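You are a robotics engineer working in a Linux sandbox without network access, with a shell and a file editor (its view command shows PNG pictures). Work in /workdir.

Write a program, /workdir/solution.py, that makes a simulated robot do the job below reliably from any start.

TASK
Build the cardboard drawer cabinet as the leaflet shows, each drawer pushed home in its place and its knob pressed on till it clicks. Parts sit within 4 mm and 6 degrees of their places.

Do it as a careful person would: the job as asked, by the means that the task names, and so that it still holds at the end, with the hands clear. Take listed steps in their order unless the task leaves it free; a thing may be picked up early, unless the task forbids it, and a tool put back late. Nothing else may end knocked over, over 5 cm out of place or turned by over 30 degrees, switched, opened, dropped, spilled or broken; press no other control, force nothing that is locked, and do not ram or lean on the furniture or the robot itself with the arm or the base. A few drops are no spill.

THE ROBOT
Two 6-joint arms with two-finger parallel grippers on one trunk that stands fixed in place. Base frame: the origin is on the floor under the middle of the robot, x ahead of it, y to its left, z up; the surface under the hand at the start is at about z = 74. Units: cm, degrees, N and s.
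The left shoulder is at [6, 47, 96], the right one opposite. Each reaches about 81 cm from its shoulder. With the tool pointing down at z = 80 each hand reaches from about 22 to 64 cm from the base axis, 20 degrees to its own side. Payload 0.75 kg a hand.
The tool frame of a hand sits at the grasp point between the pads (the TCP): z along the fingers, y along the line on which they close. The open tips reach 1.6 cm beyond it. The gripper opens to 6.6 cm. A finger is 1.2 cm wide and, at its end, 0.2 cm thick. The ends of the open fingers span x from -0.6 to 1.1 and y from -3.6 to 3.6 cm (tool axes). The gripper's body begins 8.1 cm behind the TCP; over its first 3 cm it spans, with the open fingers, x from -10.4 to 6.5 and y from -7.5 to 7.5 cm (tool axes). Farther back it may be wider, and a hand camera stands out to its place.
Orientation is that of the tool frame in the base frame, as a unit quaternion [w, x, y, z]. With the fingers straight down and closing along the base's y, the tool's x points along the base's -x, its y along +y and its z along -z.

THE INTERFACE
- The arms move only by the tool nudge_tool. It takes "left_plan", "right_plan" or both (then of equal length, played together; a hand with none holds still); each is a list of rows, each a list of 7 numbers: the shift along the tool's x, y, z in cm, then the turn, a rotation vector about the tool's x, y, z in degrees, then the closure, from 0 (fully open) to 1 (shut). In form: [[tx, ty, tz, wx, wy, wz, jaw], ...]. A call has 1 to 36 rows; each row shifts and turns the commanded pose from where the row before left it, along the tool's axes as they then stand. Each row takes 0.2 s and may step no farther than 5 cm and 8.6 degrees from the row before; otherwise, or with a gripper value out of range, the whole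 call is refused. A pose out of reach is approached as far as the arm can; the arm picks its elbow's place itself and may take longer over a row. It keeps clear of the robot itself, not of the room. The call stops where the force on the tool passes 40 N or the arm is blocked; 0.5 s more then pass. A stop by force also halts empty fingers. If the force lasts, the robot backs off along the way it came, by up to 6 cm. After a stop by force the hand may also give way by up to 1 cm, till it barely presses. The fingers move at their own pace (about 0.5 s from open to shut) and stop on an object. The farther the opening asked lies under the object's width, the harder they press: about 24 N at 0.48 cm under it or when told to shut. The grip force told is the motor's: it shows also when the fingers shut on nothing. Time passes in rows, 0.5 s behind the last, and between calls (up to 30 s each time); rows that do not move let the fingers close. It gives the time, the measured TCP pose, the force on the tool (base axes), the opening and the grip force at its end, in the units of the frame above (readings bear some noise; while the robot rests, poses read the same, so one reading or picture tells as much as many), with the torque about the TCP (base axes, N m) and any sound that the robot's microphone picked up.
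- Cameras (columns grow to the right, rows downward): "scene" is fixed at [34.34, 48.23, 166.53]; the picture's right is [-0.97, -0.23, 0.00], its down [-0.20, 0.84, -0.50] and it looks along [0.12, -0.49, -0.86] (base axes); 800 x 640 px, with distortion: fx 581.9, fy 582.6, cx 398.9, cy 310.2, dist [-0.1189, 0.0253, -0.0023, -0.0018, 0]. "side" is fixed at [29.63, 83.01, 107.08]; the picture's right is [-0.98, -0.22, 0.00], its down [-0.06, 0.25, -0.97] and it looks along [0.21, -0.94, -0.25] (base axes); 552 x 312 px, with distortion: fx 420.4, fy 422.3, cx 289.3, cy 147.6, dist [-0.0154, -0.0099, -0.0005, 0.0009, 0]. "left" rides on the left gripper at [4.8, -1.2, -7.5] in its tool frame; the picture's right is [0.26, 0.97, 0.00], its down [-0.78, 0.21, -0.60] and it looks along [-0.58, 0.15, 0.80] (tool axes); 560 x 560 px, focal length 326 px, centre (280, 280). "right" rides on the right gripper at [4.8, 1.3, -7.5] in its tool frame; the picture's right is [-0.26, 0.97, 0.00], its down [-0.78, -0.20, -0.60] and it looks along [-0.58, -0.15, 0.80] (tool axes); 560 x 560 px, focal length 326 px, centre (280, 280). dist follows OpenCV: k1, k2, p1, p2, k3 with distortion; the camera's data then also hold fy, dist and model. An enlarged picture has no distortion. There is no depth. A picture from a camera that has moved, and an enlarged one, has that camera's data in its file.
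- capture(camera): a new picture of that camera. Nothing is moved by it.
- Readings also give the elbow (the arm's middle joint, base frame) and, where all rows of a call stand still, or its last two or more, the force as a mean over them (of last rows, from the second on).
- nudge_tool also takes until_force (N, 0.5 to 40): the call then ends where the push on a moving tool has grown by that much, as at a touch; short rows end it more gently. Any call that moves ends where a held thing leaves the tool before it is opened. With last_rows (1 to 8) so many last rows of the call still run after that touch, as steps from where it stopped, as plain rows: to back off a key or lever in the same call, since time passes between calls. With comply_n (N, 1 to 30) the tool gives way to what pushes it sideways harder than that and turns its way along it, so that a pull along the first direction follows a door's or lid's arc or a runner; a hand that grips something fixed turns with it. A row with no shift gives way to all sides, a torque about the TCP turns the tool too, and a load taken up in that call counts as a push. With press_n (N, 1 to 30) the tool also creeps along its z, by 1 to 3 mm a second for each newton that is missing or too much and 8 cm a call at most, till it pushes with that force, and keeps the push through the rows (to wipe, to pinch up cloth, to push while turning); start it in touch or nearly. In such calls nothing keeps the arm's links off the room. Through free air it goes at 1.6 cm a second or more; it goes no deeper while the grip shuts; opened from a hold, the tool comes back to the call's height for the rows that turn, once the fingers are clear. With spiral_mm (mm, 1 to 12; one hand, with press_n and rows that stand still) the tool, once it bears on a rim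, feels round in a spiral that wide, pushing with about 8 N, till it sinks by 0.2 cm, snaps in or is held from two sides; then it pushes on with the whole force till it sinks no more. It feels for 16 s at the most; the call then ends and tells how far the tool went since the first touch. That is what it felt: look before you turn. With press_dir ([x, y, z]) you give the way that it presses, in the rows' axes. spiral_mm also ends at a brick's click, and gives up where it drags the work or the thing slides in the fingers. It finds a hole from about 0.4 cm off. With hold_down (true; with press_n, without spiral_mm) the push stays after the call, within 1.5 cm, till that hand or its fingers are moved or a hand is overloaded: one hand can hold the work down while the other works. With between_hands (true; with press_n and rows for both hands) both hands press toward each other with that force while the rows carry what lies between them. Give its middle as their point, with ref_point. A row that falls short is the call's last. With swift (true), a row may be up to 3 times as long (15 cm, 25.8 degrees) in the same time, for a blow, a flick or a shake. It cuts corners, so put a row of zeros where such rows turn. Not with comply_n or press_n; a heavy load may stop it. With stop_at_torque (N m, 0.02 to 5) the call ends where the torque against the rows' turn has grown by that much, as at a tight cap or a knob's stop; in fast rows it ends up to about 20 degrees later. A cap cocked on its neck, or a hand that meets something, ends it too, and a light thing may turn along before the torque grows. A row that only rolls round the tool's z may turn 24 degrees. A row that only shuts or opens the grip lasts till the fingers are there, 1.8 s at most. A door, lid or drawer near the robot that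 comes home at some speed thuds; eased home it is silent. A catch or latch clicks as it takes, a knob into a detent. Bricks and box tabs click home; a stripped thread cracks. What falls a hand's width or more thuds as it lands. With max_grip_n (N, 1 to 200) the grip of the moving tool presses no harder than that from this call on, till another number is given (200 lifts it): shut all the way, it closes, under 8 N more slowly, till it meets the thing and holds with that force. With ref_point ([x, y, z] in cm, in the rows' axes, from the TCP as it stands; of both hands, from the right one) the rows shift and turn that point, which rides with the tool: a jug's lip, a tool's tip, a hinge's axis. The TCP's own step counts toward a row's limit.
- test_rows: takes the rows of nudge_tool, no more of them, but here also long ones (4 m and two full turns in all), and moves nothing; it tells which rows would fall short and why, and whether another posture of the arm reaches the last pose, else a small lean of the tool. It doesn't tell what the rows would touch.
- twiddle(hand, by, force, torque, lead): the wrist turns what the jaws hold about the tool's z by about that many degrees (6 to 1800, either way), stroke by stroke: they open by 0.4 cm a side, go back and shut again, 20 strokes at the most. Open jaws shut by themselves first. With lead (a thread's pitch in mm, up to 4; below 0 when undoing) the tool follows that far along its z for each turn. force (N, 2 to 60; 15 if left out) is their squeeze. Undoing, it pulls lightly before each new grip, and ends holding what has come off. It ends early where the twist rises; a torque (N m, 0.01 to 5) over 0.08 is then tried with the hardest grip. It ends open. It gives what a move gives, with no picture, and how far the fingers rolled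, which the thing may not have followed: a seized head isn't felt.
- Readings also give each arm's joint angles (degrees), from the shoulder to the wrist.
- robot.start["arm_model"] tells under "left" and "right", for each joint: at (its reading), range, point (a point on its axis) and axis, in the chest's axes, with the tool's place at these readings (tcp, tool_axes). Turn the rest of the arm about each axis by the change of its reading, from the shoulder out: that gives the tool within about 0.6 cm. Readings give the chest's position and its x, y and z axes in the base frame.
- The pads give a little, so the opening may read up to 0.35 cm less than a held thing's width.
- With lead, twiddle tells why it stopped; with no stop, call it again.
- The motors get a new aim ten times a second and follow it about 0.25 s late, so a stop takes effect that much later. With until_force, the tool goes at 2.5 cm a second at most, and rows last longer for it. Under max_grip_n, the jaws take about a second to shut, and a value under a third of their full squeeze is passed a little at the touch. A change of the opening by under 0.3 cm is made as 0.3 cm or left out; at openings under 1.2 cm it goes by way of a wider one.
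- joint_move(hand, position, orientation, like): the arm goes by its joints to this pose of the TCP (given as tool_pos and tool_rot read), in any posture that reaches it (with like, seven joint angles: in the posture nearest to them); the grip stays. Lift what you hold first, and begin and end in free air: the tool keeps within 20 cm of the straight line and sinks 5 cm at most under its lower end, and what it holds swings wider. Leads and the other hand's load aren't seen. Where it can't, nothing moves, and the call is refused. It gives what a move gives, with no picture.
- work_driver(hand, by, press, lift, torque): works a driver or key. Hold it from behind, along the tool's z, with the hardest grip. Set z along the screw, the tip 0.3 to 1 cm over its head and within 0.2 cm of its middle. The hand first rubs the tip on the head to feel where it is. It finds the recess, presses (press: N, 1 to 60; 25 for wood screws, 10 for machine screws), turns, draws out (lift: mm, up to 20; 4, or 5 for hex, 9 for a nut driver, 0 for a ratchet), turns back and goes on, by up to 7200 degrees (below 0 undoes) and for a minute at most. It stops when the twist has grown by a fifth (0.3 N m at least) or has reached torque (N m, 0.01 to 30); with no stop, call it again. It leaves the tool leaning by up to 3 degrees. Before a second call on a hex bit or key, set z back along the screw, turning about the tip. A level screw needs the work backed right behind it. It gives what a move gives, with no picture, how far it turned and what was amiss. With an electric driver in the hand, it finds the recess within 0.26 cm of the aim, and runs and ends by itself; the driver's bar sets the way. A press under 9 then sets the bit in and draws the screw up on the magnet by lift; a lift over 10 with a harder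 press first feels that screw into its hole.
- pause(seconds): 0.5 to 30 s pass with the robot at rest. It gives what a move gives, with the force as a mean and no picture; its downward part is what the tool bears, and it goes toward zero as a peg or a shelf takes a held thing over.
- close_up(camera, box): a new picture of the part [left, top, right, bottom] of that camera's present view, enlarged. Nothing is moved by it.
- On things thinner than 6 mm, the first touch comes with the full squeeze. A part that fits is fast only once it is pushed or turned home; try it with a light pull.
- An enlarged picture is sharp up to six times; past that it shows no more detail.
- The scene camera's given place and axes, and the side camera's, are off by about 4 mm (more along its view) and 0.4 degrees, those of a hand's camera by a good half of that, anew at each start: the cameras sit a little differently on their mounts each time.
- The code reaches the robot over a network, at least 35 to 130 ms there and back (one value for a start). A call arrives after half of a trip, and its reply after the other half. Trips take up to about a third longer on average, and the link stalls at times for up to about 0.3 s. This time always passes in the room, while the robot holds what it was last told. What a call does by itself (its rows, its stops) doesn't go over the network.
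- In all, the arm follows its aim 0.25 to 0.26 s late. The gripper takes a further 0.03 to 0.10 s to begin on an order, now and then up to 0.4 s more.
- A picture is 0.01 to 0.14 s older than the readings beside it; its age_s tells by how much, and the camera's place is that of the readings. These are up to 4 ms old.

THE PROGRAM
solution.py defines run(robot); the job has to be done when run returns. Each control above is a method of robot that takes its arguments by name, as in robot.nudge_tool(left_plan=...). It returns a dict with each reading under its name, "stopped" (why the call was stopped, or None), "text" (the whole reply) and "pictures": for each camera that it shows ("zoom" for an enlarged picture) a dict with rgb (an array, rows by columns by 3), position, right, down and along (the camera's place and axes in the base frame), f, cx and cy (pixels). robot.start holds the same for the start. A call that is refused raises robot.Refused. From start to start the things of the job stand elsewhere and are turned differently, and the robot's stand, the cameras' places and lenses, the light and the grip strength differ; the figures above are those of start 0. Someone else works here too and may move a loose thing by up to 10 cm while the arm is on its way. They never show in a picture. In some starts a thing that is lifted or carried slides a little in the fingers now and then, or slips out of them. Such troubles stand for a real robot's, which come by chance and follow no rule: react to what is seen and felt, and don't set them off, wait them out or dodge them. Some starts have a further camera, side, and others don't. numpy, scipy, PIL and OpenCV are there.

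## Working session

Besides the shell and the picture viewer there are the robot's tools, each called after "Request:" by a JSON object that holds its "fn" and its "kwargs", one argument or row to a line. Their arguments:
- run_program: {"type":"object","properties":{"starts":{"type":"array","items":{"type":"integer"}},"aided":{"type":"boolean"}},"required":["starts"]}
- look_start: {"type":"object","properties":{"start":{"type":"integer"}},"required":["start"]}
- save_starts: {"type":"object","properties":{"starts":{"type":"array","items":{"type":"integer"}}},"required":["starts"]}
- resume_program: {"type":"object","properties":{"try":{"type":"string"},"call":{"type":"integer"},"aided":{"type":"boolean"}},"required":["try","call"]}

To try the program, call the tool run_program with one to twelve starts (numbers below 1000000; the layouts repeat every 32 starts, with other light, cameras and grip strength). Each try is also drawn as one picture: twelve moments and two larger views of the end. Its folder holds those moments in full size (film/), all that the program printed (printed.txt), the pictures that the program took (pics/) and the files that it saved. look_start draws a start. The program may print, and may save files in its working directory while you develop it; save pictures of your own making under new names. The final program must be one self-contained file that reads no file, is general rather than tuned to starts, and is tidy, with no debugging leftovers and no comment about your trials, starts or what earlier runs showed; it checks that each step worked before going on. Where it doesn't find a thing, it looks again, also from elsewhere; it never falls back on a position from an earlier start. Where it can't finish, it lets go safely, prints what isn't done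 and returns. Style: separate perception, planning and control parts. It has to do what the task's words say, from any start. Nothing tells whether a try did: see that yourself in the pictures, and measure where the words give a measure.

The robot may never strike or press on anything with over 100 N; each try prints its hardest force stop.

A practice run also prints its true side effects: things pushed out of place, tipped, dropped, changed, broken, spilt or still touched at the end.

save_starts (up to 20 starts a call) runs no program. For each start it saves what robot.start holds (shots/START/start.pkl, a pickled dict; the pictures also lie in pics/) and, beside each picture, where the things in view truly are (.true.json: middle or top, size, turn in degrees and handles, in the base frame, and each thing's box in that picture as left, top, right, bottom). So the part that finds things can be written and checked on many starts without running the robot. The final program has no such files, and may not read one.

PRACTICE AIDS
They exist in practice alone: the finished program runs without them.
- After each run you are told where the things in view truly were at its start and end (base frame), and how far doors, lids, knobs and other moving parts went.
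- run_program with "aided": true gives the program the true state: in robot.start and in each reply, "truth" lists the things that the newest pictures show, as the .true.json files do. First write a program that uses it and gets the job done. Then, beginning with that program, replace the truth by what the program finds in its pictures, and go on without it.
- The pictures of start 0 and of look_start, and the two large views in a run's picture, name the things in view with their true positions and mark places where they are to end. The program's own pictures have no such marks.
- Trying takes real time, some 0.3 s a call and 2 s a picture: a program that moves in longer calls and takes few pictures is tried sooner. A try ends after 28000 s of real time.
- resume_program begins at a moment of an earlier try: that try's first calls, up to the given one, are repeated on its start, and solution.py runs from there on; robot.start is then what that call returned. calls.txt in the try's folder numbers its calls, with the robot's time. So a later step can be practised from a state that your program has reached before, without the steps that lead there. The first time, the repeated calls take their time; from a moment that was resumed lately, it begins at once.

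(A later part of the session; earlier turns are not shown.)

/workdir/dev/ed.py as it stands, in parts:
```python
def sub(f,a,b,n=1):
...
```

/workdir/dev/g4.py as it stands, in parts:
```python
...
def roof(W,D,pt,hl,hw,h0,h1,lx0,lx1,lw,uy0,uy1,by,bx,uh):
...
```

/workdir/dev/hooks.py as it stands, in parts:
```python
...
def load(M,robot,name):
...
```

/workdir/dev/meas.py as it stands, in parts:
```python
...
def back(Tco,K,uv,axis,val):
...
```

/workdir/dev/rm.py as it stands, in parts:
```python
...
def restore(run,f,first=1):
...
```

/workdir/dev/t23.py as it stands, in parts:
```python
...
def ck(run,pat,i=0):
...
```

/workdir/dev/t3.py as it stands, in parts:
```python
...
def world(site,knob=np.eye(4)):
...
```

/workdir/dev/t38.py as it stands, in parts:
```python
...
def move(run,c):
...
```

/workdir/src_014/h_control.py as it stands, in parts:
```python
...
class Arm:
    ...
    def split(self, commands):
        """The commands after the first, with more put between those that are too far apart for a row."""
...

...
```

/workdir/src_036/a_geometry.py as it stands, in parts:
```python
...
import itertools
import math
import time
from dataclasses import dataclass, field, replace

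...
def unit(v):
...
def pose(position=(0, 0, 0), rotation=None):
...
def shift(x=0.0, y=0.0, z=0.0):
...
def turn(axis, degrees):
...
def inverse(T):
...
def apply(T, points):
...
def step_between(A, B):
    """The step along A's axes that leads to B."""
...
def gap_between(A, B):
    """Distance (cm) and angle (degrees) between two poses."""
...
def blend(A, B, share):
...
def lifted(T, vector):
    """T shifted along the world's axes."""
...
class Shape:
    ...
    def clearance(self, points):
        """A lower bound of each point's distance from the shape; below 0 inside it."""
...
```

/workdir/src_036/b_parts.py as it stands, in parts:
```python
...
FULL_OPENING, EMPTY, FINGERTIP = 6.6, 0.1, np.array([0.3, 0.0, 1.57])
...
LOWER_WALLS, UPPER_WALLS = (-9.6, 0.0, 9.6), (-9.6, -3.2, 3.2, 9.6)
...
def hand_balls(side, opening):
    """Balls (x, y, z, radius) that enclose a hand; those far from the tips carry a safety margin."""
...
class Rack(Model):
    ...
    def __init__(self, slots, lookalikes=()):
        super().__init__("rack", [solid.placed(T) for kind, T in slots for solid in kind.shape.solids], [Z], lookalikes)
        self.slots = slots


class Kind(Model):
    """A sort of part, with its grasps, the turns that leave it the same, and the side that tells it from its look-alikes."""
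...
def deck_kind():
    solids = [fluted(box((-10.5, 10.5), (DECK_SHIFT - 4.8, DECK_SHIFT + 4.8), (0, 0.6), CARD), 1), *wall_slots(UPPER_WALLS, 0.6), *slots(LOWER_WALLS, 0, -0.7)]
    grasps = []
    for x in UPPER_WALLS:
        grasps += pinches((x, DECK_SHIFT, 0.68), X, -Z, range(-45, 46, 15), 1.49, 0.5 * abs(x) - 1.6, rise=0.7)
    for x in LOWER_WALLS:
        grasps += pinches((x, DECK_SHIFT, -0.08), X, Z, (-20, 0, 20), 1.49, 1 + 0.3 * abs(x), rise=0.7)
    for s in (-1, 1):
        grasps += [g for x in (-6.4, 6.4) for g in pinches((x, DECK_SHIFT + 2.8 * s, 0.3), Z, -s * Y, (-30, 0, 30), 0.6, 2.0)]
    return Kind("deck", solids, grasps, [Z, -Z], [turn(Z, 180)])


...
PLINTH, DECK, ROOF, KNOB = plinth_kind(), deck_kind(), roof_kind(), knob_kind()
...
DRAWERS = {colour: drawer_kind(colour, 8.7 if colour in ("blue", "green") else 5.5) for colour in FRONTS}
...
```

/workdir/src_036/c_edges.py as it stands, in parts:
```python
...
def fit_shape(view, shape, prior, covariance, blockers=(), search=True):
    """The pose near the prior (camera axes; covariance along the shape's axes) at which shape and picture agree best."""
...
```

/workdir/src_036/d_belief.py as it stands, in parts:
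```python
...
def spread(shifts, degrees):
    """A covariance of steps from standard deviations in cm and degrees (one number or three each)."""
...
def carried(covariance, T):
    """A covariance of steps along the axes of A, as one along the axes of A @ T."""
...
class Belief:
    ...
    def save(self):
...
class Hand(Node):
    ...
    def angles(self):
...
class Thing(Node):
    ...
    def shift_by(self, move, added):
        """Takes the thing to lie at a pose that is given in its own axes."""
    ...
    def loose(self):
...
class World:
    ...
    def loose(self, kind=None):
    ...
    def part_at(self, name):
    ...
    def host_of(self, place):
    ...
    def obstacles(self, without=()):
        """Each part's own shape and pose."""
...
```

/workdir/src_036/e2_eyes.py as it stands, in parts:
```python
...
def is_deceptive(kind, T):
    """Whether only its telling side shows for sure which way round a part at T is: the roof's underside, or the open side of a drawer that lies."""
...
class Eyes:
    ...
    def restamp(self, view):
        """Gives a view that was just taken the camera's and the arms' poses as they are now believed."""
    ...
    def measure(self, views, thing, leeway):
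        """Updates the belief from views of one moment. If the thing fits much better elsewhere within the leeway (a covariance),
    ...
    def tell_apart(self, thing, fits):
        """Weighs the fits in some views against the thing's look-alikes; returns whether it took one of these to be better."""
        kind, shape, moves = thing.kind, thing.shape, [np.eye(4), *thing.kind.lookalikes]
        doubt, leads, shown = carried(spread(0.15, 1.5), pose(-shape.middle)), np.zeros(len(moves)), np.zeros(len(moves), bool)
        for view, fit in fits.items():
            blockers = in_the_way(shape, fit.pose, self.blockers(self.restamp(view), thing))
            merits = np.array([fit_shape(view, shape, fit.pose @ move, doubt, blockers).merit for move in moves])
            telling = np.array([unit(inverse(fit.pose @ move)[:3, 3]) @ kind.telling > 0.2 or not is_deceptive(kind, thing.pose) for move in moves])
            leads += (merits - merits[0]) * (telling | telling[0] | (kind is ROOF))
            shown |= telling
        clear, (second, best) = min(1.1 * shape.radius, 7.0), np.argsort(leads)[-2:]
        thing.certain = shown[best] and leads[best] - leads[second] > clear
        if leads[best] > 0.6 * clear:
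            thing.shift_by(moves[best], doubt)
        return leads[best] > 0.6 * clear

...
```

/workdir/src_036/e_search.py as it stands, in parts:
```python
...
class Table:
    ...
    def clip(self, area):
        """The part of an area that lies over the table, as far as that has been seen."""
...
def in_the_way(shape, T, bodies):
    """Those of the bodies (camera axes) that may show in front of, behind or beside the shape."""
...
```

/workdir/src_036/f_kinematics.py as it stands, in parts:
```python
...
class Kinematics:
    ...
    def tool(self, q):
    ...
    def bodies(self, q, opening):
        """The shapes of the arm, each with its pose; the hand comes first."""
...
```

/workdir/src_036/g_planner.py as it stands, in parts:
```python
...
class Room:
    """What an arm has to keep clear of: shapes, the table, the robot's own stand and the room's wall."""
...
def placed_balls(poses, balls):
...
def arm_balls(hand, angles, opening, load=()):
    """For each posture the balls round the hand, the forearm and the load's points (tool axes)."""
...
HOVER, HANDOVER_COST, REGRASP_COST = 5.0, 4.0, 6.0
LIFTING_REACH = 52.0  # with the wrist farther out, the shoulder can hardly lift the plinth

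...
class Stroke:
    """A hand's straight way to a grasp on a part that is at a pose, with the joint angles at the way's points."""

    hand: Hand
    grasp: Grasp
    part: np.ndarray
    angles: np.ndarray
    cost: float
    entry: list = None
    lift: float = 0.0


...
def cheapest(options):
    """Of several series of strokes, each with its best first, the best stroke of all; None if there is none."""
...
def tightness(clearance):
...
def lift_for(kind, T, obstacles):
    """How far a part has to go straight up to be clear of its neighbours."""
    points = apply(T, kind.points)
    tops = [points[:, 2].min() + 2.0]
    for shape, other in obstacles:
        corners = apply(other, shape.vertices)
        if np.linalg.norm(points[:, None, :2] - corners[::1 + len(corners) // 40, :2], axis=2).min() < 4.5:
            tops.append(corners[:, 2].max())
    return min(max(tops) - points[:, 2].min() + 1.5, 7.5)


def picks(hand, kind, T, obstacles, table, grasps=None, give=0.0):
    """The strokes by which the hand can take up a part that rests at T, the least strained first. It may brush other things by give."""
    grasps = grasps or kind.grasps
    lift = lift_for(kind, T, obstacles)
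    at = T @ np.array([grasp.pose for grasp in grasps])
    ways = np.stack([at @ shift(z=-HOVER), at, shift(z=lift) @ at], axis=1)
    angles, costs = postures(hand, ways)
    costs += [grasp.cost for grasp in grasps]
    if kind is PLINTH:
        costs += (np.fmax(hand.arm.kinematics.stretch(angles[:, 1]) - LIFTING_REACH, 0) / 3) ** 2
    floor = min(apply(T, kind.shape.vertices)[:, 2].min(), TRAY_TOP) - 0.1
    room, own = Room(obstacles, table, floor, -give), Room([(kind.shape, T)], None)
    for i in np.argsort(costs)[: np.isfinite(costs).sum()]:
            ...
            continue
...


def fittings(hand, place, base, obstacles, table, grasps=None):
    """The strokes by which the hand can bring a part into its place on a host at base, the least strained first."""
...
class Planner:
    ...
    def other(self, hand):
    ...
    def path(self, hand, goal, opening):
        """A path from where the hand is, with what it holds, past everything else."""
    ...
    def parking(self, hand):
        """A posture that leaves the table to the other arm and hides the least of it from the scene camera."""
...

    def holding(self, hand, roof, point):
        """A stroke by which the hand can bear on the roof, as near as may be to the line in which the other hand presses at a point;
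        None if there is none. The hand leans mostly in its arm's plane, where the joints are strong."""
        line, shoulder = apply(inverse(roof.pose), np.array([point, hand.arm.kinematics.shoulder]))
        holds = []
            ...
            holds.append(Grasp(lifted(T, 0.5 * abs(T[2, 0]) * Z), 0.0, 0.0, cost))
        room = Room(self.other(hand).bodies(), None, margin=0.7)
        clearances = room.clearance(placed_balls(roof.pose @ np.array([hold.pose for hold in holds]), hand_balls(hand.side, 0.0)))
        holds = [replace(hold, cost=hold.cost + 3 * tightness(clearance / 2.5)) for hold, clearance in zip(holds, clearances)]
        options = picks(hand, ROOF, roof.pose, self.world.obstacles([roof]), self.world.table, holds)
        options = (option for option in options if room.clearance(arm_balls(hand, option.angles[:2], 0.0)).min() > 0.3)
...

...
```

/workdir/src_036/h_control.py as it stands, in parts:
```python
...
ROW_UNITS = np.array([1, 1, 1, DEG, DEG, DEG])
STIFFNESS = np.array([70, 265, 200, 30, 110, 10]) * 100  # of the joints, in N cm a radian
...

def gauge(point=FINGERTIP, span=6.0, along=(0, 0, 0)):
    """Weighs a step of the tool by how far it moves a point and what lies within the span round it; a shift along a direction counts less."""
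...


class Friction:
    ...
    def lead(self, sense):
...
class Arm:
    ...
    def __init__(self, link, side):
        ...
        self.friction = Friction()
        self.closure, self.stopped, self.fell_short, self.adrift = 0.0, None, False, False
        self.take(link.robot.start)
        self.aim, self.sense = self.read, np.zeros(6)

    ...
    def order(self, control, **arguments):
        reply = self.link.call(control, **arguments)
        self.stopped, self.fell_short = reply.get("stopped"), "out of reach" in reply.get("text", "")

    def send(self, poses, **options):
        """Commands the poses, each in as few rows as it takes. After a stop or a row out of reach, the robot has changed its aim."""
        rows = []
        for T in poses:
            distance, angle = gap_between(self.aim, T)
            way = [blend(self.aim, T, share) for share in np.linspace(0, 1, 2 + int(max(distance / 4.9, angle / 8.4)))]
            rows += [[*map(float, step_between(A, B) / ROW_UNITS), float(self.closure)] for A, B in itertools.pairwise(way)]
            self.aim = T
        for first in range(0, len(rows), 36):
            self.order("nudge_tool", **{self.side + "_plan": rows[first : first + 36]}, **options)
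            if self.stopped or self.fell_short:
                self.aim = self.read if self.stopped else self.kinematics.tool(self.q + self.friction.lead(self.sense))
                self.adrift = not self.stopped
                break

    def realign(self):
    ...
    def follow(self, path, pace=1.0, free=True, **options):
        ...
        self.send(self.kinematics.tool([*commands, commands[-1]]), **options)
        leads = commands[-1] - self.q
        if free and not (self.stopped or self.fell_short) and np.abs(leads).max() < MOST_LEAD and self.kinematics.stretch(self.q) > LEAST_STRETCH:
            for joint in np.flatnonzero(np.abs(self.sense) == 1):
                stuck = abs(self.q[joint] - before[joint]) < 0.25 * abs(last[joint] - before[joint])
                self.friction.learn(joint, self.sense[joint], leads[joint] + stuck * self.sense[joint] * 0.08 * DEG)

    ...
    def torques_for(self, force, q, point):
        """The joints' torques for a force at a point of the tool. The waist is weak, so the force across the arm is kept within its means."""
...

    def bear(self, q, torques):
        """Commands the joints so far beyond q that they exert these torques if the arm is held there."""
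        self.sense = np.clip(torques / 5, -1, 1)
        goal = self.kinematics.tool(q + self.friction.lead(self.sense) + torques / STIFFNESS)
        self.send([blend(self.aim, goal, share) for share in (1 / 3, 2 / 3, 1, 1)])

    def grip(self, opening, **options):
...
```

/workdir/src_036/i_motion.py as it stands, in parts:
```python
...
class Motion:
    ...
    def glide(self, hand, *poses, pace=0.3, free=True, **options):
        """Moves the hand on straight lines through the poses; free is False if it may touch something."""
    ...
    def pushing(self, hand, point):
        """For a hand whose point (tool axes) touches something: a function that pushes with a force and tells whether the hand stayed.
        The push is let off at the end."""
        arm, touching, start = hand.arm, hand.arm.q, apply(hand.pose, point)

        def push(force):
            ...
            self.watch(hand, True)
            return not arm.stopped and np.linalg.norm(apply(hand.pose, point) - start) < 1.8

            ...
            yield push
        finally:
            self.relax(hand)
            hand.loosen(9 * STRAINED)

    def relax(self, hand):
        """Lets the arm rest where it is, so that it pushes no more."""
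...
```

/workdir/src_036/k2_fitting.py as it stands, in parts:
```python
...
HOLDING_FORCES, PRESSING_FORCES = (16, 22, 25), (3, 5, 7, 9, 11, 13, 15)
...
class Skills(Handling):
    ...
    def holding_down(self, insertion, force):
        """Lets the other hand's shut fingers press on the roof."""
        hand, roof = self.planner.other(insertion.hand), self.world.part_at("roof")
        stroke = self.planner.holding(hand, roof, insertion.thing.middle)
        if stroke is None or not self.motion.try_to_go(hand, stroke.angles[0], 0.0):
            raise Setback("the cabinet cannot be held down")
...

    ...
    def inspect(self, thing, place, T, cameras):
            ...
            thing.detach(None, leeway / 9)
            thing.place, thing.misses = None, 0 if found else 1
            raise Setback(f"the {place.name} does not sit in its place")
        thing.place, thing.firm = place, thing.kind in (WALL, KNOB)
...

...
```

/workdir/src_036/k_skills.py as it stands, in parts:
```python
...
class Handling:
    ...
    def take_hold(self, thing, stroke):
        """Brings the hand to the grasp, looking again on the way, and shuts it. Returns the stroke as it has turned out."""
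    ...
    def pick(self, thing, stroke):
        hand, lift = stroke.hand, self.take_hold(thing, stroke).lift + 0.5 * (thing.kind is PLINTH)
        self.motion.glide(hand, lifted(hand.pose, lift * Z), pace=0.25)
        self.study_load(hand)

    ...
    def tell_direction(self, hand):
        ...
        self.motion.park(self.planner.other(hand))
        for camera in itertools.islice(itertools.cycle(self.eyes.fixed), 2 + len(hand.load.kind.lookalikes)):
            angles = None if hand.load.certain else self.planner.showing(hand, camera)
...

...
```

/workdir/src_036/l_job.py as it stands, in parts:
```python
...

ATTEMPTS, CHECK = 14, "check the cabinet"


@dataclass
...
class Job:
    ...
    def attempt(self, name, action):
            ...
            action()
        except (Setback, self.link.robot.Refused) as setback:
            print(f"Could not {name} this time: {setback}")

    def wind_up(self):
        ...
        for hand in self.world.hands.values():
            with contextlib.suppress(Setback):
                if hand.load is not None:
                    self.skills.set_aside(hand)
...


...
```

```bash
cd /workdir; cat > dev/e50.py <<'EOF'
import sys; sys.path.insert(0,'dev')
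from ed import *
sub('a_geometry.py',"import math\nimport time","import math\nimport re\nimport time")
# --- shortfalls
sub('h_control.py','''        self.closure, self.stopped, self.fell_short, self.adrift = 0.0, None, False, False
''','''        self.closure, self.stopped, self.fell_short, self.adrift = 0.0, None, None, False
''')
sub('h_control.py','''def gauge(point''','''def read_shortfall(reply):
    """The number of the row that was out of reach, and by how many cm; None if there was none."""
    text = reply.get("text", "")
    told = re.search(r"row (\\d+):.*short by (\\d+\\.?\\d*) cm", text)
    return None if "out of reach" not in text else (int(told[1]), float(told[2])) if told else (1, math.inf)


def gauge(point''')
sub('h_control.py','''reply.get("stopped"), "out of reach" in reply.get("text", "")''','''reply.get("stopped"), read_shortfall(reply)''')
sub('h_control.py','''        rows = []
        for T in poses:
            distance, angle = gap_between(self.aim, T)
            way = [blend(self.aim, T, share) for share in np.linspace(0, 1, 2 + int(max(distance / 4.9, angle / 8.4)))]
            rows += [[*map(float, step_between(A, B) / ROW_UNITS), float(self.closure)] for A, B in itertools.pairwise(way)]
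            self.aim = T
        for first in range(0, len(rows), 36):
            self.order("nudge_tool", **{self.side + "_plan": rows[first : first + 36]}, **options)
            if self.stopped or self.fell_short:
                self.aim = self.read if self.stopped else self.kinematics.tool(self.q + self.friction.lead(self.sense))
                self.adrift = not self.stopped
                break
''','''        way = [self.aim]
        for A, B in itertools.pairwise([self.aim, *poses]):
            distance, angle = gap_between(A, B)
            way += [blend(A, B, share) for share in np.linspace(0, 1, 2 + int(max(distance / 4.9, angle / 8.4)))[1:-1]] + [B]
        while len(way) > 1:
            rows = [[*map(float, step_between(A, B) / ROW_UNITS), float(self.closure)] for A, B in itertools.pairwise(way[:37])]
            self.order("nudge_tool", **{self.side + "_plan": rows}, **options)
            if self.stopped:
                way, self.adrift = [self.read], False
            elif self.fell_short:
                row, short = self.fell_short
                before, meant = way[min(row, len(rows)) - 1 :][:2]
                way, self.adrift = [blend(meant, before, min(short / (gap_between(before, meant)[0] + 1e-6), 1))], True
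            else:
                way = way[len(rows) :]
            self.aim = way[0]
''')
sub('h_control.py','''        leads = commands[-1] - self.q
        if free and not''','''        leads = commands[-1] - self.q
        if free and self.fell_short and not self.stopped:
            self.aim = self.kinematics.tool(self.q + self.friction.lead(self.sense))
        if free and not''')
sub('h_control.py','''    def bear(self, q, torques):
        """Commands the joints so far beyond q that they exert these torques if the arm is held there."""
        self.sense = np.clip(torques / 5, -1, 1)
        goal = self.kinematics.tool(q + self.friction.lead(self.sense) + torques / STIFFNESS)
        self.send([blend(self.aim, goal, share) for share in (1 / 3, 2 / 3, 1, 1)])
''','''    def leaning(self, q, torques):
        """The angles to command for the joints to exert these torques if the arm is held at q."""
        return q + self.friction.lead(np.clip(torques / 5, -1, 1)) + torques / STIFFNESS

    def bear(self, q, torques):
        """Exerts the torques. The rows are long enough for the robot to tell if it keeps the aim back."""
        self.sense, goal = np.clip(torques / 5, -1, 1), self.kinematics.tool(self.leaning(q, torques))
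        rows = int(np.clip(gap_between(self.aim, goal)[0] / 0.6, 1, 3))
        self.send([blend(self.aim, goal, min(n / rows, 1)) for n in range(1, 5)])
''')
sub('i_motion.py','''a function that pushes with a force and tells whether the hand stayed.
        The push is let off at the end."""''','''a function that pushes with a force and tells whether the arm
        could, and stayed where it was. The push is let off at the end."""''')
sub('i_motion.py',"return not arm.stopped and np.linalg","return not (arm.stopped or arm.fell_short) and np.linalg")
sub('g_planner.py','''    def holding(self, hand, roof, point):
        """A stroke by which the hand can bear on the roof, as near as may be to the line in which the other hand presses at a point;
        None if there is none. The hand leans mostly in its arm's plane, where the joints are strong."""
''','''    def holding(self, hand, roof, point, pressing):
        """A stroke by which the hand can bear on the roof, as near as may be to the line in which the other hand presses at a point;
        None if there is none. The hand leans mostly in its arm's plane, where the joints are strong.
        The robot lets not even the arms' aims meet, which lie beyond what they touch: the other arm's at the pressing angles."""
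''')
sub('g_planner.py','''        room = Room(self.other(hand).bodies(), None, margin=0.7)
        clearances = room.clearance(placed_balls(roof.pose @ np.array([hold.pose for hold in holds]), hand_balls(hand.side, 0.0)))
        holds = [replace(hold, cost=hold.cost + 3 * tightness(clearance / 2.5)) for hold, clearance in zip(holds, clearances)]
''','''        other, at, balls = self.other(hand), roof.pose @ np.array([hold.pose for hold in holds]), hand_balls(hand.side, 0.0)
        room = Room(other.bodies(), None, margin=0.7)
        aims = Room(other.bodies() + other.arm.kinematics.bodies(pressing, other.arm.opening), None).clearance(placed_balls(shift(z=-HOLDING_LEAD) @ at, balls))
        crowding = [3 * tightness(clearance / 2.5) for clearance in room.clearance(placed_balls(at, balls))] + 5 * np.maximum(1 - aims / 1.3, 0) ** 2
        holds = [replace(hold, cost=hold.cost + cost) for hold, cost in zip(holds, crowding)]
''')
sub('g_planner.py','''LIFTING_REACH = 52.0''','''HOLDING_LEAD = 3.2  # how far the aim of a hand that holds the cabinet down lies below the hand
LIFTING_REACH = 52.0''')
sub('k2_fitting.py','''        hand, roof = self.planner.other(insertion.hand), self.world.part_at("roof")
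        stroke = self.planner.holding(hand, roof, insertion.thing.middle)
''','''        hand, presser, roof = self.planner.other(insertion.hand), insertion.hand, self.world.part_at("roof")
        torques = presser.arm.torques_for(PRESSING_FORCES[-2] * insertion.direction, presser.angles, FINGERTIP)
        stroke = self.planner.holding(hand, roof, insertion.thing.middle, presser.arm.leaning(presser.angles, torques))
''')
sub('k2_fitting.py','''                yield
        finally:
''','''                yield
        finally:
            if hand.arm.adrift or presser.arm.adrift:
                hand.barred.append(stroke.angles[0])
''')
# --- rack, deck
sub('b_parts.py','''        self.slots = slots
''','''        self.slots, self.stable_rests = slots, self.rests
''')
sub('b_parts.py','''    return Kind("deck", solids, grasps, [Z, -Z], [turn(Z, 180)])''','''    pitch = UPPER_WALLS[1] - UPPER_WALLS[0]
    return Kind("deck", solids, grasps, [Z, -Z], [shift(n * pitch) @ turn(Z, angle) for n in (0, 1, -1) for angle in (0, 180) if n or angle])''')
sub('k_skills.py',"2 + len(hand.load.kind.lookalikes)):","min(2 + len(hand.load.kind.lookalikes), 5)):")
# --- way out
sub('g_planner.py',"    lift: float = 0.0\n","    lift: np.ndarray = None\n")
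sub('g_planner.py','''    """How far a part has to go straight up to be clear of its neighbours."""
    points = apply(T, kind.points)
''','''    """The shift that takes a part clear of its neighbours: straight up, but forward for a drawer that has something over it."""
    points = apply(T, kind.points)
    raised = np.pad(np.concatenate([points + up * Z for up in (1.2, 1.6, 2.0)]), ((0, 0), (0, 1)))
    if kind in DRAWERS.values() and abs(T[2, 1]) < 0.3 and Room(obstacles, None).clearance(raised) < -0.2:
        return 0.15 * Z - 9.5 * unit(T[:3, 1] * [1, 1, 0])
''')
sub('g_planner.py',"    return min(max(tops) - points[:, 2].min() + 1.5, 7.5)\n","    return min(max(tops) - points[:, 2].min() + 1.5, 7.5) * Z\n")
sub('g_planner.py',"at, shift(z=lift) @ at]","at, pose(lift) @ at]")
sub('k_skills.py','''self.take_hold(thing, stroke).lift + 0.5 * (thing.kind is PLINTH)
        self.motion.glide(hand, lifted(hand.pose, lift * Z), pace=0.25)''','''self.take_hold(thing, stroke).lift + 0.5 * (thing.kind is PLINTH) * Z
        self.motion.glide(hand, lifted(hand.pose, lift), pace=0.25)''')
sub('k2_fitting.py','''            thing.place, thing.misses = None, 0 if found else 1
''','''            thing.place, thing.misses, thing.certain = None, 0 if found else 1, not thing.kind.lookalikes
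''')
sub('l_job.py','''        except (Setback, self.link.robot.Refused) as setback:
            print(f"Could not {name} this time: {setback}")''','''        except (Setback, self.link.robot.Refused, *MISHAPS) as setback:
            print(f"Could not {name} this time: {setback}")''')
sub('l_job.py','''            with contextlib.suppress(Setback):
                if hand.load''','''            with contextlib.suppress(Setback, *MISHAPS):
                if hand.load''')
sub('l_job.py','''            with contextlib.suppress(Setback):
                self.motion''','''            with contextlib.suppress(Setback, *MISHAPS):
                self.motion''')
sub('l_job.py','''ATTEMPTS, CHECK = 14, "check the cabinet"
''','''ATTEMPTS, CHECK = 14, "check the cabinet"
MISHAPS = (ArithmeticError, LookupError, ValueError)  # what a degenerate picture or posture may raise; it costs one attempt
''')
EOF
python dev/e50.py; cat dev/rm.py; grep -n "Stroke(" src/*.py | cut -c1-170; cd dev; OMP_NUM_THREADS=1 python t46.py 036_start52 016_white 285_white 423_white
```

```text
"""replay a saved measure: rm.py run file"""
import sys,glob,json; sys.path.insert(0,'/workdir/dev'); sys.path.insert(0,'/workdir/src')
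import hooks, l_job as M, numpy as np, cv2
def pics(run): return [p for p in sorted(glob.glob('/workdir/runs/%s/pics/*.png'%run),key=lambda p:int(p.split('/')[-1].split('_')[0])) if '/000_' not in p]
def restore(run,f,first=1):
    f=glob.glob('/workdir/runs/%s/m/%s*'%(run,f))[0]
    eyes,views,thing,lw=hooks.load(M,None,f); P=pics(run)
    for v in views: v.rgb=np.ascontiguousarray(cv2.imread(P[v.n-first])[:,:,::-1])
    return eyes,views,thing,lw
src/g_planner.py:211:            yield Stroke(hand, grasps[i], T, angles[i], costs[i] + tightness(clearance), lift=lift)
src/g_planner.py:232:                yield Stroke(hand, twin, place.pose @ S, angles[i], costs[i] + tightness(clearance), entry=place.entries[n])
src/g_planner.py:419:                return Step("hand over", [Stroke(hand, grasp, parts[i], angles[i], costs[i] / 2) for hand, grasp, angles, _, _ in sides])
016_white certain False [ 0. -1. -0.]
   16 right m24.7 s0.91 n228 f0.2 | m25.6 s0.76 n340 f-0.1 | m36.5 s0.92 n329 f-0.1 | m12.8 s0.67 n227 f0.2
285_white certain True [-0.  -1.   0.1]
   285 right m1.4 s0.43 n259 f0.5 | m9.1 s0.62 n235 f-0.5 | m18.3 s0.83 n240 f-0.4 | m3.4 s0.48 n252 f0.6
423_white certain False [-0.  0.  1.]
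   423 left m-12.3 s0.25 n382 f0.7 | m7.1 s0.50 n363 f-0.7 | m9.5 s0.55 n341 f-0.7 | m-7.3 s0.32 n402 f0.7
   424 right m13.4 s0.71 n332 f-0.2 | m7.3 s0.74 n166 f-0.0 | m7.6 s0.73 n177 f0.3 | m7.3 s0.74 n166 f0.0
   425 scene m3.1 s0.58 n135 f0.6 | m4.4 s0.70 n117 f-0.8 | m4.6 s0.71 n117 f-0.6 | m0.9 s0.45 n157 f0.8
   426 side m0.0 s0.00 n6 f0.4 | m0.0 s0.00 n6 f-0.8 | m0.0 s0.00 n6 f-0.4 | m0.0 s0.00 n6 f0.8
```

```bash
cd /workdir; python - <<'EOF'
import sys; sys.path.insert(0,'dev')
from ed import *
sub('k2_fitting.py','''None, 0 if found else 1, not thing.kind.lookalikes
''','''None, 0 if found else 1, thing.kind in (WALL, BACK, ROOF)
''')
EOF
cd dev; cat > t51.py <<'EOF'
from rm import *
import time,re
def cases(run,kinds):
    log=open('/workdir/runs/%s/log.txt'%run).read().split('\n'); out=[]
    for i,l in enumerate(log):
        if l.startswith(' fit ') and any(k in l for k in kinds):
            for m in log[i:i+60]:
                g=re.match(r'\s+#(\d+) \w+ (\w+)( drawer)?\(held\)',m)
                if g: out.append('%03d_%s'%(int(g[1]),g[2])); break
    return out
def trial(run,f,move):
    eyes,views,thing,lw=restore(run,f); thing.certain=True
    if move is not None:
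        keep=eyes.world.belief.save(); eyes.measure(views,thing,lw); good=thing.local.copy(); eyes.world.belief.restore(keep)
        thing.local=thing.local@move
    else: good=thing.local.copy()
    thing.certain=False; r=eyes.measure(views,thing,lw); d,a=M.gap_between(good@M.pose(thing.shape.middle),thing.local@M.pose(thing.shape.middle))
    return ('ok' if a<20 and d<1.5 else 'BAD(%.1f,%.0f)'%(d,a))+('!' if thing.certain else '?')+('' if r else 'nf')
if __name__=='__main__':
  for run in sys.argv[2:]:
    for f in cases(run,sys.argv[1].split(',')):
        try: kind=restore(run,f)[2].kind
        except IndexError: continue
        moves=list(kind.lookalikes)
        if 'drawer' in kind.name: moves+=[M.shift(0,0,-.4)@M.turn(M.Y,180)@M.shift(0,0,.4)]
        print(run,f,trial(run,f,None),'|',*[trial(run,f,m) for m in moves],flush=True)
EOF
(OMP_NUM_THREADS=1 timeout 500 python t51.py drawer 036_start9 036_start10 036_start24 036_start27 > /tmp/a.txt 2>&1 &); OMP_NUM_THREADS=1 timeout 500 python t51.py deck 036_start9 036_start10 036_start24 036_start27 036_start44 036_start48 036_start49 036_start52 036_start25 036_start47; cat /tmp/a.txt
```

```text
036_start9 126_deck ok! | ok! ok! ok! ok! ok!
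036_start10 116_deck ok! | ok! ok! ok! ok! ok!
036_start24 116_deck ok! | ok! ok! ok! ok! ok!
036_start27 117_deck ok! | ok! ok! ok! ok! ok!
036_start44 115_deck ok! | ok! ok! ok! ok! ok!
036_start48 139_deck ok! | ok! ok! ok! ok! ok!
036_start49 134_deck ok! | ok! ok! ok! ok! ok!
036_start52 113_deck ok! | ok! ok! ok! ok! ok!
036_start25 131_deck ok! | ok! ok! ok! ok! ok!
036_start47 129_deck ok! | ok! ok! ok! ok! ok!
036_start9 280_blue ok! | ok! ok!
036_start9 327_green ok! | ok! ok!
036_start9 378_red ok! | ok! BAD(0.9,179)? ok! BAD(0.8,179)?
036_start9 441_yellow ok! | ok! BAD(0.8,180)? ok! BAD(0.8,180)?
036_start9 482_white ok! | ok! BAD(0.7,180)? ok! BAD(0.8,180)?
036_start10 249_blue ok! | ok! BAD(0.8,179)?
036_start10 298_green ok! | ok! BAD(0.8,180)?
036_start10 342_red ok! | ok! ok! ok! BAD(0.9,179)?
036_start10 383_yellow ok! | ok! ok! ok! BAD(0.8,179)?
036_start10 422_white ok! | ok! ok! ok! ok!
036_start24 261_blue ok! | BAD(0.3,180)? BAD(0.7,180)?
036_start24 308_green ok! | ok! BAD(0.9,180)?
036_start24 347_red ok! | ok! BAD(0.9,179)? ok! BAD(0.8,179)?
036_start24 402_yellow ok! | ok! ok! ok! BAD(0.8,179)?
036_start24 441_white ok! | ok! ok! ok! BAD(0.8,180)?
036_start27 271_blue ok! | ok! ok!
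036_start27 322_green ok! | ok! BAD(0.8,180)?
036_start27 361_red ok? | BAD(0.2,90)? BAD(0.6,180)? BAD(0.3,90)? BAD(0.8,179)?
036_start27 406_yellow ok! | BAD(0.2,90)? BAD(0.8,178)? BAD(0.1,180)? BAD(0.8,179)?
036_start27 445_white ok! | ok! ok! ok? BAD(0.7,179)?
```

```bash
cd /workdir/dev; cat > t52.py <<'EOF'
from t51 import *
variant=sys.argv[1]
def tell_apart(self, thing, fits):
    from l_job import carried,spread,pose,in_the_way,fit_shape,unit,inverse,is_deceptive,ROOF
    kind, shape, moves = thing.kind, thing.shape, [np.eye(4), *thing.kind.lookalikes]
    doubt, leads, shown = carried(spread(0.45 if variant=='1' else 0.15, 1.5), pose(-shape.middle)), np.zeros(len(moves)), np.zeros(len(moves), bool)
    for view, fit in fits.items():
        blockers = in_the_way(shape, fit.pose, self.blockers(self.restamp(view), thing))
        merits = np.array([fit_shape(view, shape, fit.pose @ move, doubt, blockers).merit for move in moves])
        if variant=='2':
            merits=np.maximum(merits,[fit_shape(view, shape, fit.pose @ M.shift(z=-.4)@move@M.shift(z=.4), doubt, blockers).merit for move in moves])
        telling = np.array([unit(inverse(fit.pose @ move)[:3, 3]) @ kind.telling > 0.2 or not is_deceptive(kind, thing.pose) for move in moves])
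        if V: print('    ',view.camera,'s%.2f'%fit.support,merits.round(1),telling)
        leads += (merits - merits[0]) * (telling | telling[0] | (kind is ROOF))
        shown |= telling
    clear, (second, best) = min(1.1 * shape.radius, 7.0), np.argsort(leads)[-2:]
    thing.certain = shown[best] and leads[best] - leads[second] > clear
    if leads[best] > 0.6 * clear:
        thing.shift_by(moves[best], doubt)
    return leads[best] > 0.6 * clear
M.Eyes.tell_apart=tell_apart; V=len(sys.argv)>3
for run in sys.argv[2].split(','):
    for f in cases(run,['drawer']):
        if V and f not in sys.argv[3:]: continue
        kind=restore(run,f)[2].kind
        moves=list(kind.lookalikes)+[M.shift(0,0,-.4)@M.turn(M.Y,180)@M.shift(0,0,.4)]
        print(run,f,trial(run,f,None),'|',*[trial(run,f,m) for m in moves],flush=True)
EOF
R=036_start9,036_start10,036_start24,036_start27; (OMP_NUM_THREADS=1 timeout 500 python t52.py 1 $R > /tmp/a.txt 2>&1 &); OMP_NUM_THREADS=1 timeout 500 python t52.py 2 $R; echo; cat /tmp/a.txt
```

```text
036_start9 280_blue ok! | ok! ok!
036_start9 327_green ok! | ok! ok!
036_start9 378_red ok! | ok! ok!nf ok! ok!nf
036_start9 441_yellow ok! | ok! ok! ok! ok!
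036_start9 482_white ok! | ok! ok! ok! ok!
036_start10 249_blue ok! | ok! ok!
036_start10 298_green ok! | ok! ok!nf
036_start10 342_red ok! | ok! ok! ok! ok!nf
036_start10 383_yellow ok! | ok! ok! ok! ok!
036_start10 422_white ok! | ok! ok! ok! ok!
036_start24 261_blue ok! | ok! ok!
036_start24 308_green ok! | ok! ok!
036_start24 347_red ok! | ok! ok!nf ok! ok!nf
036_start24 402_yellow ok? | ok! ok! ok! ok?
036_start24 441_white ok! | ok! ok! ok! ok!
036_start27 271_blue ok! | ok! ok!
036_start27 322_green ok! | ok! ok!
036_start27 361_red ok? | BAD(0.2,90)? BAD(0.6,180)? BAD(0.3,90)? BAD(0.8,179)?
036_start27 406_yellow ok! | BAD(0.2,90)? BAD(0.8,178)? BAD(0.1,180)? BAD(0.8,179)?
036_start27 445_white ok! | ok! ok! ok? ok!

036_start9 280_blue ok! | ok! ok!
036_start9 327_green ok! | ok! ok!
036_start9 378_red ok! | ok! ok! ok! ok!
036_start9 441_yellow ok! | ok! ok! ok! ok!
036_start9 482_white ok! | ok! ok! ok! ok!
036_start10 249_blue ok! | ok! ok!
036_start10 298_green ok! | ok! ok!
036_start10 342_red ok! | ok! ok! ok! ok!
036_start10 383_yellow ok! | ok! ok! ok! ok!
036_start10 422_white ok! | ok! ok! ok! ok!
036_start24 261_blue ok! | ok! ok!
036_start24 308_green ok! | ok! ok!
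036_start24 347_red ok! | ok! ok? ok? ok?
036_start24 402_yellow ok! | ok! ok! ok? BAD(0.8,179)?
036_start24 441_white ok! | ok! ok! ok! ok!
036_start27 271_blue ok! | ok! ok!
036_start27 322_green ok! | ok! ok!
036_start27 361_red ok? | BAD(0.2,90)? ok? BAD(1.0,91)? BAD(0.8,179)?
036_start27 406_yellow ok! | ok! BAD(0.8,178)? ok? BAD(0.8,179)?
036_start27 445_white ok! | ok! ok! ok? ok!
```

```bash
cd /workdir/dev; OMP_NUM_THREADS=1 timeout 500 python t52.py 1 036_start27 361_red 406_yellow | cut -c1-120; grep -n "#36[1-4] .*red\|#40[6-9] .*yellow" ../runs/036_start27/log.txt | cut -c1-120
```

```text
     left s0.58 [ 7.   7.5  8.5 -1.8] [False False False  True]
     right s0.79 [5.9 6.  5.9 6. ] [False False False False]
     scene s0.49 [3.3 4.3 8.2 2. ] [ True False False  True]
     side s0.52 [11.7  8.3  1.1 -2.7] [ True False False  True]
     left s0.32 [ 8.   8.4 -2.2  6.4] [False False  True False]
     right s0.34 [5.8 5.8 5.8 5.8] [False False False False]
     scene s0.42 [4.1 8.3 2.  3.2] [False False  True  True]
     side s0.41 [ 8.5  4.5 -2.9  7.2] [False False  True  True]
     scene s0.77 [8.3 2.1 3.3 4. ] [False  True  True False]
     left s0.41 [ 6.6 -1.6  5.8  8.1] [False  True False False]
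     side s0.47 [ 0.9 -2.6 11.8  8.3] [False  True  True False]
     right s0.72 [6.  6.2 6.  6.2] [False False False False]
     side s0.20 [-3.2  7.5  8.2  0.9] [ True  True False False]
     left s0.69 [ 7.1 -1.9  7.1  7.6] [False  True False False]
     right s0.34 [6. 6. 6. 6.] [False False False False]
     scene s0.77 [8.3 2.1 3.1 4.3] [False  True  True False]
     side s0.48 [ 4.5 -3.2 10.9  8.5] [False  True  True False]
036_start27 361_red ok? | BAD(0.2,90)? ok? BAD(1.0,91)? BAD(0.8,179)?
     left s0.51 [17.4 12.4 11.  -5.2] [ True False False  True]
     right s0.57 [9.6 8.1 7.4 8. ] [False False  True False]
     scene s0.76 [6.6 6.2 5.  3. ] [ True False False  True]
     side s0.50 [12.3  5.1  4.3 -5.6] [ True False False  True]
     left s0.35 [12.4 11.2 -2.3 17.3] [False False  True  True]
     right s0.59 [5.9 7.6 6.  9.6] [False  True False False]
     scene s0.69 [6.3 5.1 2.5 6.6] [False False  True  True]
     side s0.47 [ 4.9  3.8 -5.6 12.4] [False False  True  True]
     left s0.59 [11.2 -2.8  8.4 12.8] [False  True  True False]
     right s0.22 [7.6 9.5 9.8 9.6] [False False False False]
     scene s0.57 [5.  4.3 6.6 7.8] [False  True  True False]
     side s0.48 [ 4.1 -7.7  8.9  3.5] [False  True  True False]
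     right s0.51 [7.1 9.9 7.2 7.1] [False False False  True]
     scene s0.25 [2.5 6.5 6.  5. ] [ True  True False False]
     left s0.57 [11.2 -2.5  6.4 12.6] [False  True  True False]
     right s0.22 [7.5 8.2 9.8 8.4] [False False False False]
     scene s0.57 [5.1 4.  6.6 7.9] [False  True  True False]
     side s0.47 [ 3.9 -7.9  8.6  3.5] [False  True  True False]
036_start27 406_yellow ok! | ok! BAD(0.8,178)? ok? BAD(0.8,179)?
2144:   #361 left red drawer(held) s0.58 n198 c0.86 ok [ 0.03  0.07 -0.29] [-4.2 -0.2  1.2]
2145:   #362 right red drawer(held) s0.79 n115 c0.93 ok [ 0.03 -0.03  0.02] [-0.1  0.8 -0.2]
2146:   #363 scene red drawer(held) s0.49 n350 c0.94 ok [-0.01 -0.09 -0.01] [0.  0.2 1.3]
2147:   #364 side red drawer(held) s0.52 n307 c0.87 ok [-0.02  0.03  0.04] [0.3 0.  0. ]
2508:   #406 left yellow drawer(held) s0.51 n364 c0.74 ok [ 0.13  0.   -0.34] [-1.4  0.2 -0.1]
2509:   #407 right yellow drawer(held) s0.57 n337 c0.73 ok [-0.05 -0.16  0.14] [-0.2  0.1 -0.1]
2510:   #408 scene yellow drawer(held) s0.76 n168 c0.82 ok [-0.01  0.1   0.  ] [-0.  -0.  -0.3]
2511:   #409 side yellow drawer(held) s0.50 n358 c0.86 ok [-0.04  0.08 -0.08] [ 0.1 -0.1  0.1]
```

```bash
cd /workdir; python - <<'EOF'
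import sys; sys.path.insert(0,'dev')
from ed import *
sub('e2_eyes.py','''        doubt, leads, shown = carried(spread(0.15, 1.5), pose(-shape.middle)), np.zeros(len(moves)), np.zeros(len(moves), bool)
''','''        doubt = carried(spread(0.45 if kind in DRAWERS.values() else 0.15, 1.5), pose(-shape.middle))
        leads, shown = np.zeros(len(moves)), np.zeros(len(moves), bool)
''')
EOF
cd dev; cat > t42.py <<'EOF'
from t23 import *
cases=[(r,c) for r in sys.argv[1:] for c in ('blue','green','red','yellow','white')]
for run,col in cases:
    try: job=ck(run,col+'_knob',0)
    except IndexError: continue
    w=job.world; pl=job.planner
    place=next(p for p in M.LEAFLET if p.name==col+' knob'); base=w.host_of(place).pose
    stroke=M.cheapest(M.fittings(h,place,base,w.obstacles(w.loose(M.KNOB)),w.table) for h in w.hands.values())
    P=stroke.hand; P.arm.q=stroke.angles[3]-P.parent.offsets; P.arm.opening=1.65
    hand=pl.other(P); roof=w.part_at('roof'); t=time.time()
    pt=(base@place.pose)[:3,3]
    pressing=P.arm.leaning(P.angles,P.arm.torques_for(13*base[:3,1],P.angles,M.FINGERTIP))
    hand.arm.q=pl.parking(hand)-hand.parent.offsets; o=pl.holding(hand,roof,pt,pressing); t=time.time()-t
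    if o is None: print(run,col,'NONE'); continue
    T=hand.arm.kinematics.tool(o.angles[1]); hq=hand.arm.leaning(o.angles[1],hand.arm.torques_for(-22*M.Z,o.angles[1],M.FINGERTIP))
    cl=lambda qa,qb: M.Room(hand.arm.kinematics.bodies(qb,0.0),None,margin=4).clearance(M.arm_balls(P,qa,1.7))[0]+4
    print(run[-7:],col,P.side,'line',M.apply(M.inverse(roof.pose),pt)[0].round(1),'spot',M.apply(o.grasp.pose,M.FINGERTIP).round(1),'tilt %.0f cost %.1f'%(np.degrees(np.arccos(-T[2,2])),o.cost),'act %.1f cmd %.1f'%(cl(P.angles,o.angles[1]),cl(pressing,hq)),'%.1fs'%t, 'lead',(hand.arm.kinematics.tool(hq)-T)[:3,3].round(1))
EOF
(OMP_NUM_THREADS=1 python t42.py 036_start9 036_start10 036_start44 > /tmp/a.txt 2>&1 &); OMP_NUM_THREADS=1 python t42.py 036_start25 036_start47 036_start48 031_start5; cat /tmp/a.txt
```

```text
start25 blue right line -5.0 spot [-6.4 -3.6  0.7] tilt 15 cost 0.5 act 4.3 cmd 0.9 1.0s lead [-1.2  0.8 -4.1]
start47 blue left line -4.8 spot [-3.2 -3.6  0.8] tilt 30 cost 0.7 act 4.2 cmd -0.2 0.9s lead [-1.6 -1.9 -5.9]
start47 green right line 4.7 spot [-3.2 -3.6  0.8] tilt 20 cost 5.4 act 2.3 cmd -1.6 1.0s lead [-0.8  1.8 -5.3]
start47 red right line -6.0 spot [-6.4  2.8  0.8] tilt 31 cost 12.4 act 3.2 cmd -0.8 1.0s lead [-1.3  1.7 -5.9]
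start48 blue left line -4.9 spot [-3.2 -3.6  0.8] tilt 30 cost 1.0 act 4.1 cmd -0.1 0.9s lead [-2.1 -1.7 -5.6]
start48 green right line 4.8 spot [ 3.2 -3.6  0.8] tilt 30 cost 1.1 act 4.1 cmd -0.4 1.0s lead [-1.7  1.5 -5.6]
start48 red left line -6.5 spot [-3.2 -3.6  0.9] tilt 33 cost 1.9 act 3.0 cmd 0.5 1.0s lead [-0.9 -1.9 -4.7]
start48 yellow right line 0.1 spot [-3.2 -3.6  0.6] tilt 20 cost 2.0 act 3.4 cmd 1.5 1.0s lead [-1.2  1.6 -4.3]
start48 white right line 6.6 spot [ 3.2 -3.6  0.9] tilt 33 cost 2.1 act 3.1 cmd 0.5 1.0s lead [-1.4  2.  -5.4]
_start5 blue left line -4.8 spot [ 0.  -3.6  0.7] tilt 20 cost 2.2 act 4.6 cmd -0.3 1.0s lead [-0.9 -1.4 -3.6]
_start5 green right line 4.7 spot [-3.2 -3.6  0.8] tilt 21 cost 7.2 act 1.7 cmd -2.2 1.0s lead [-0.4  1.5 -4. ]
```

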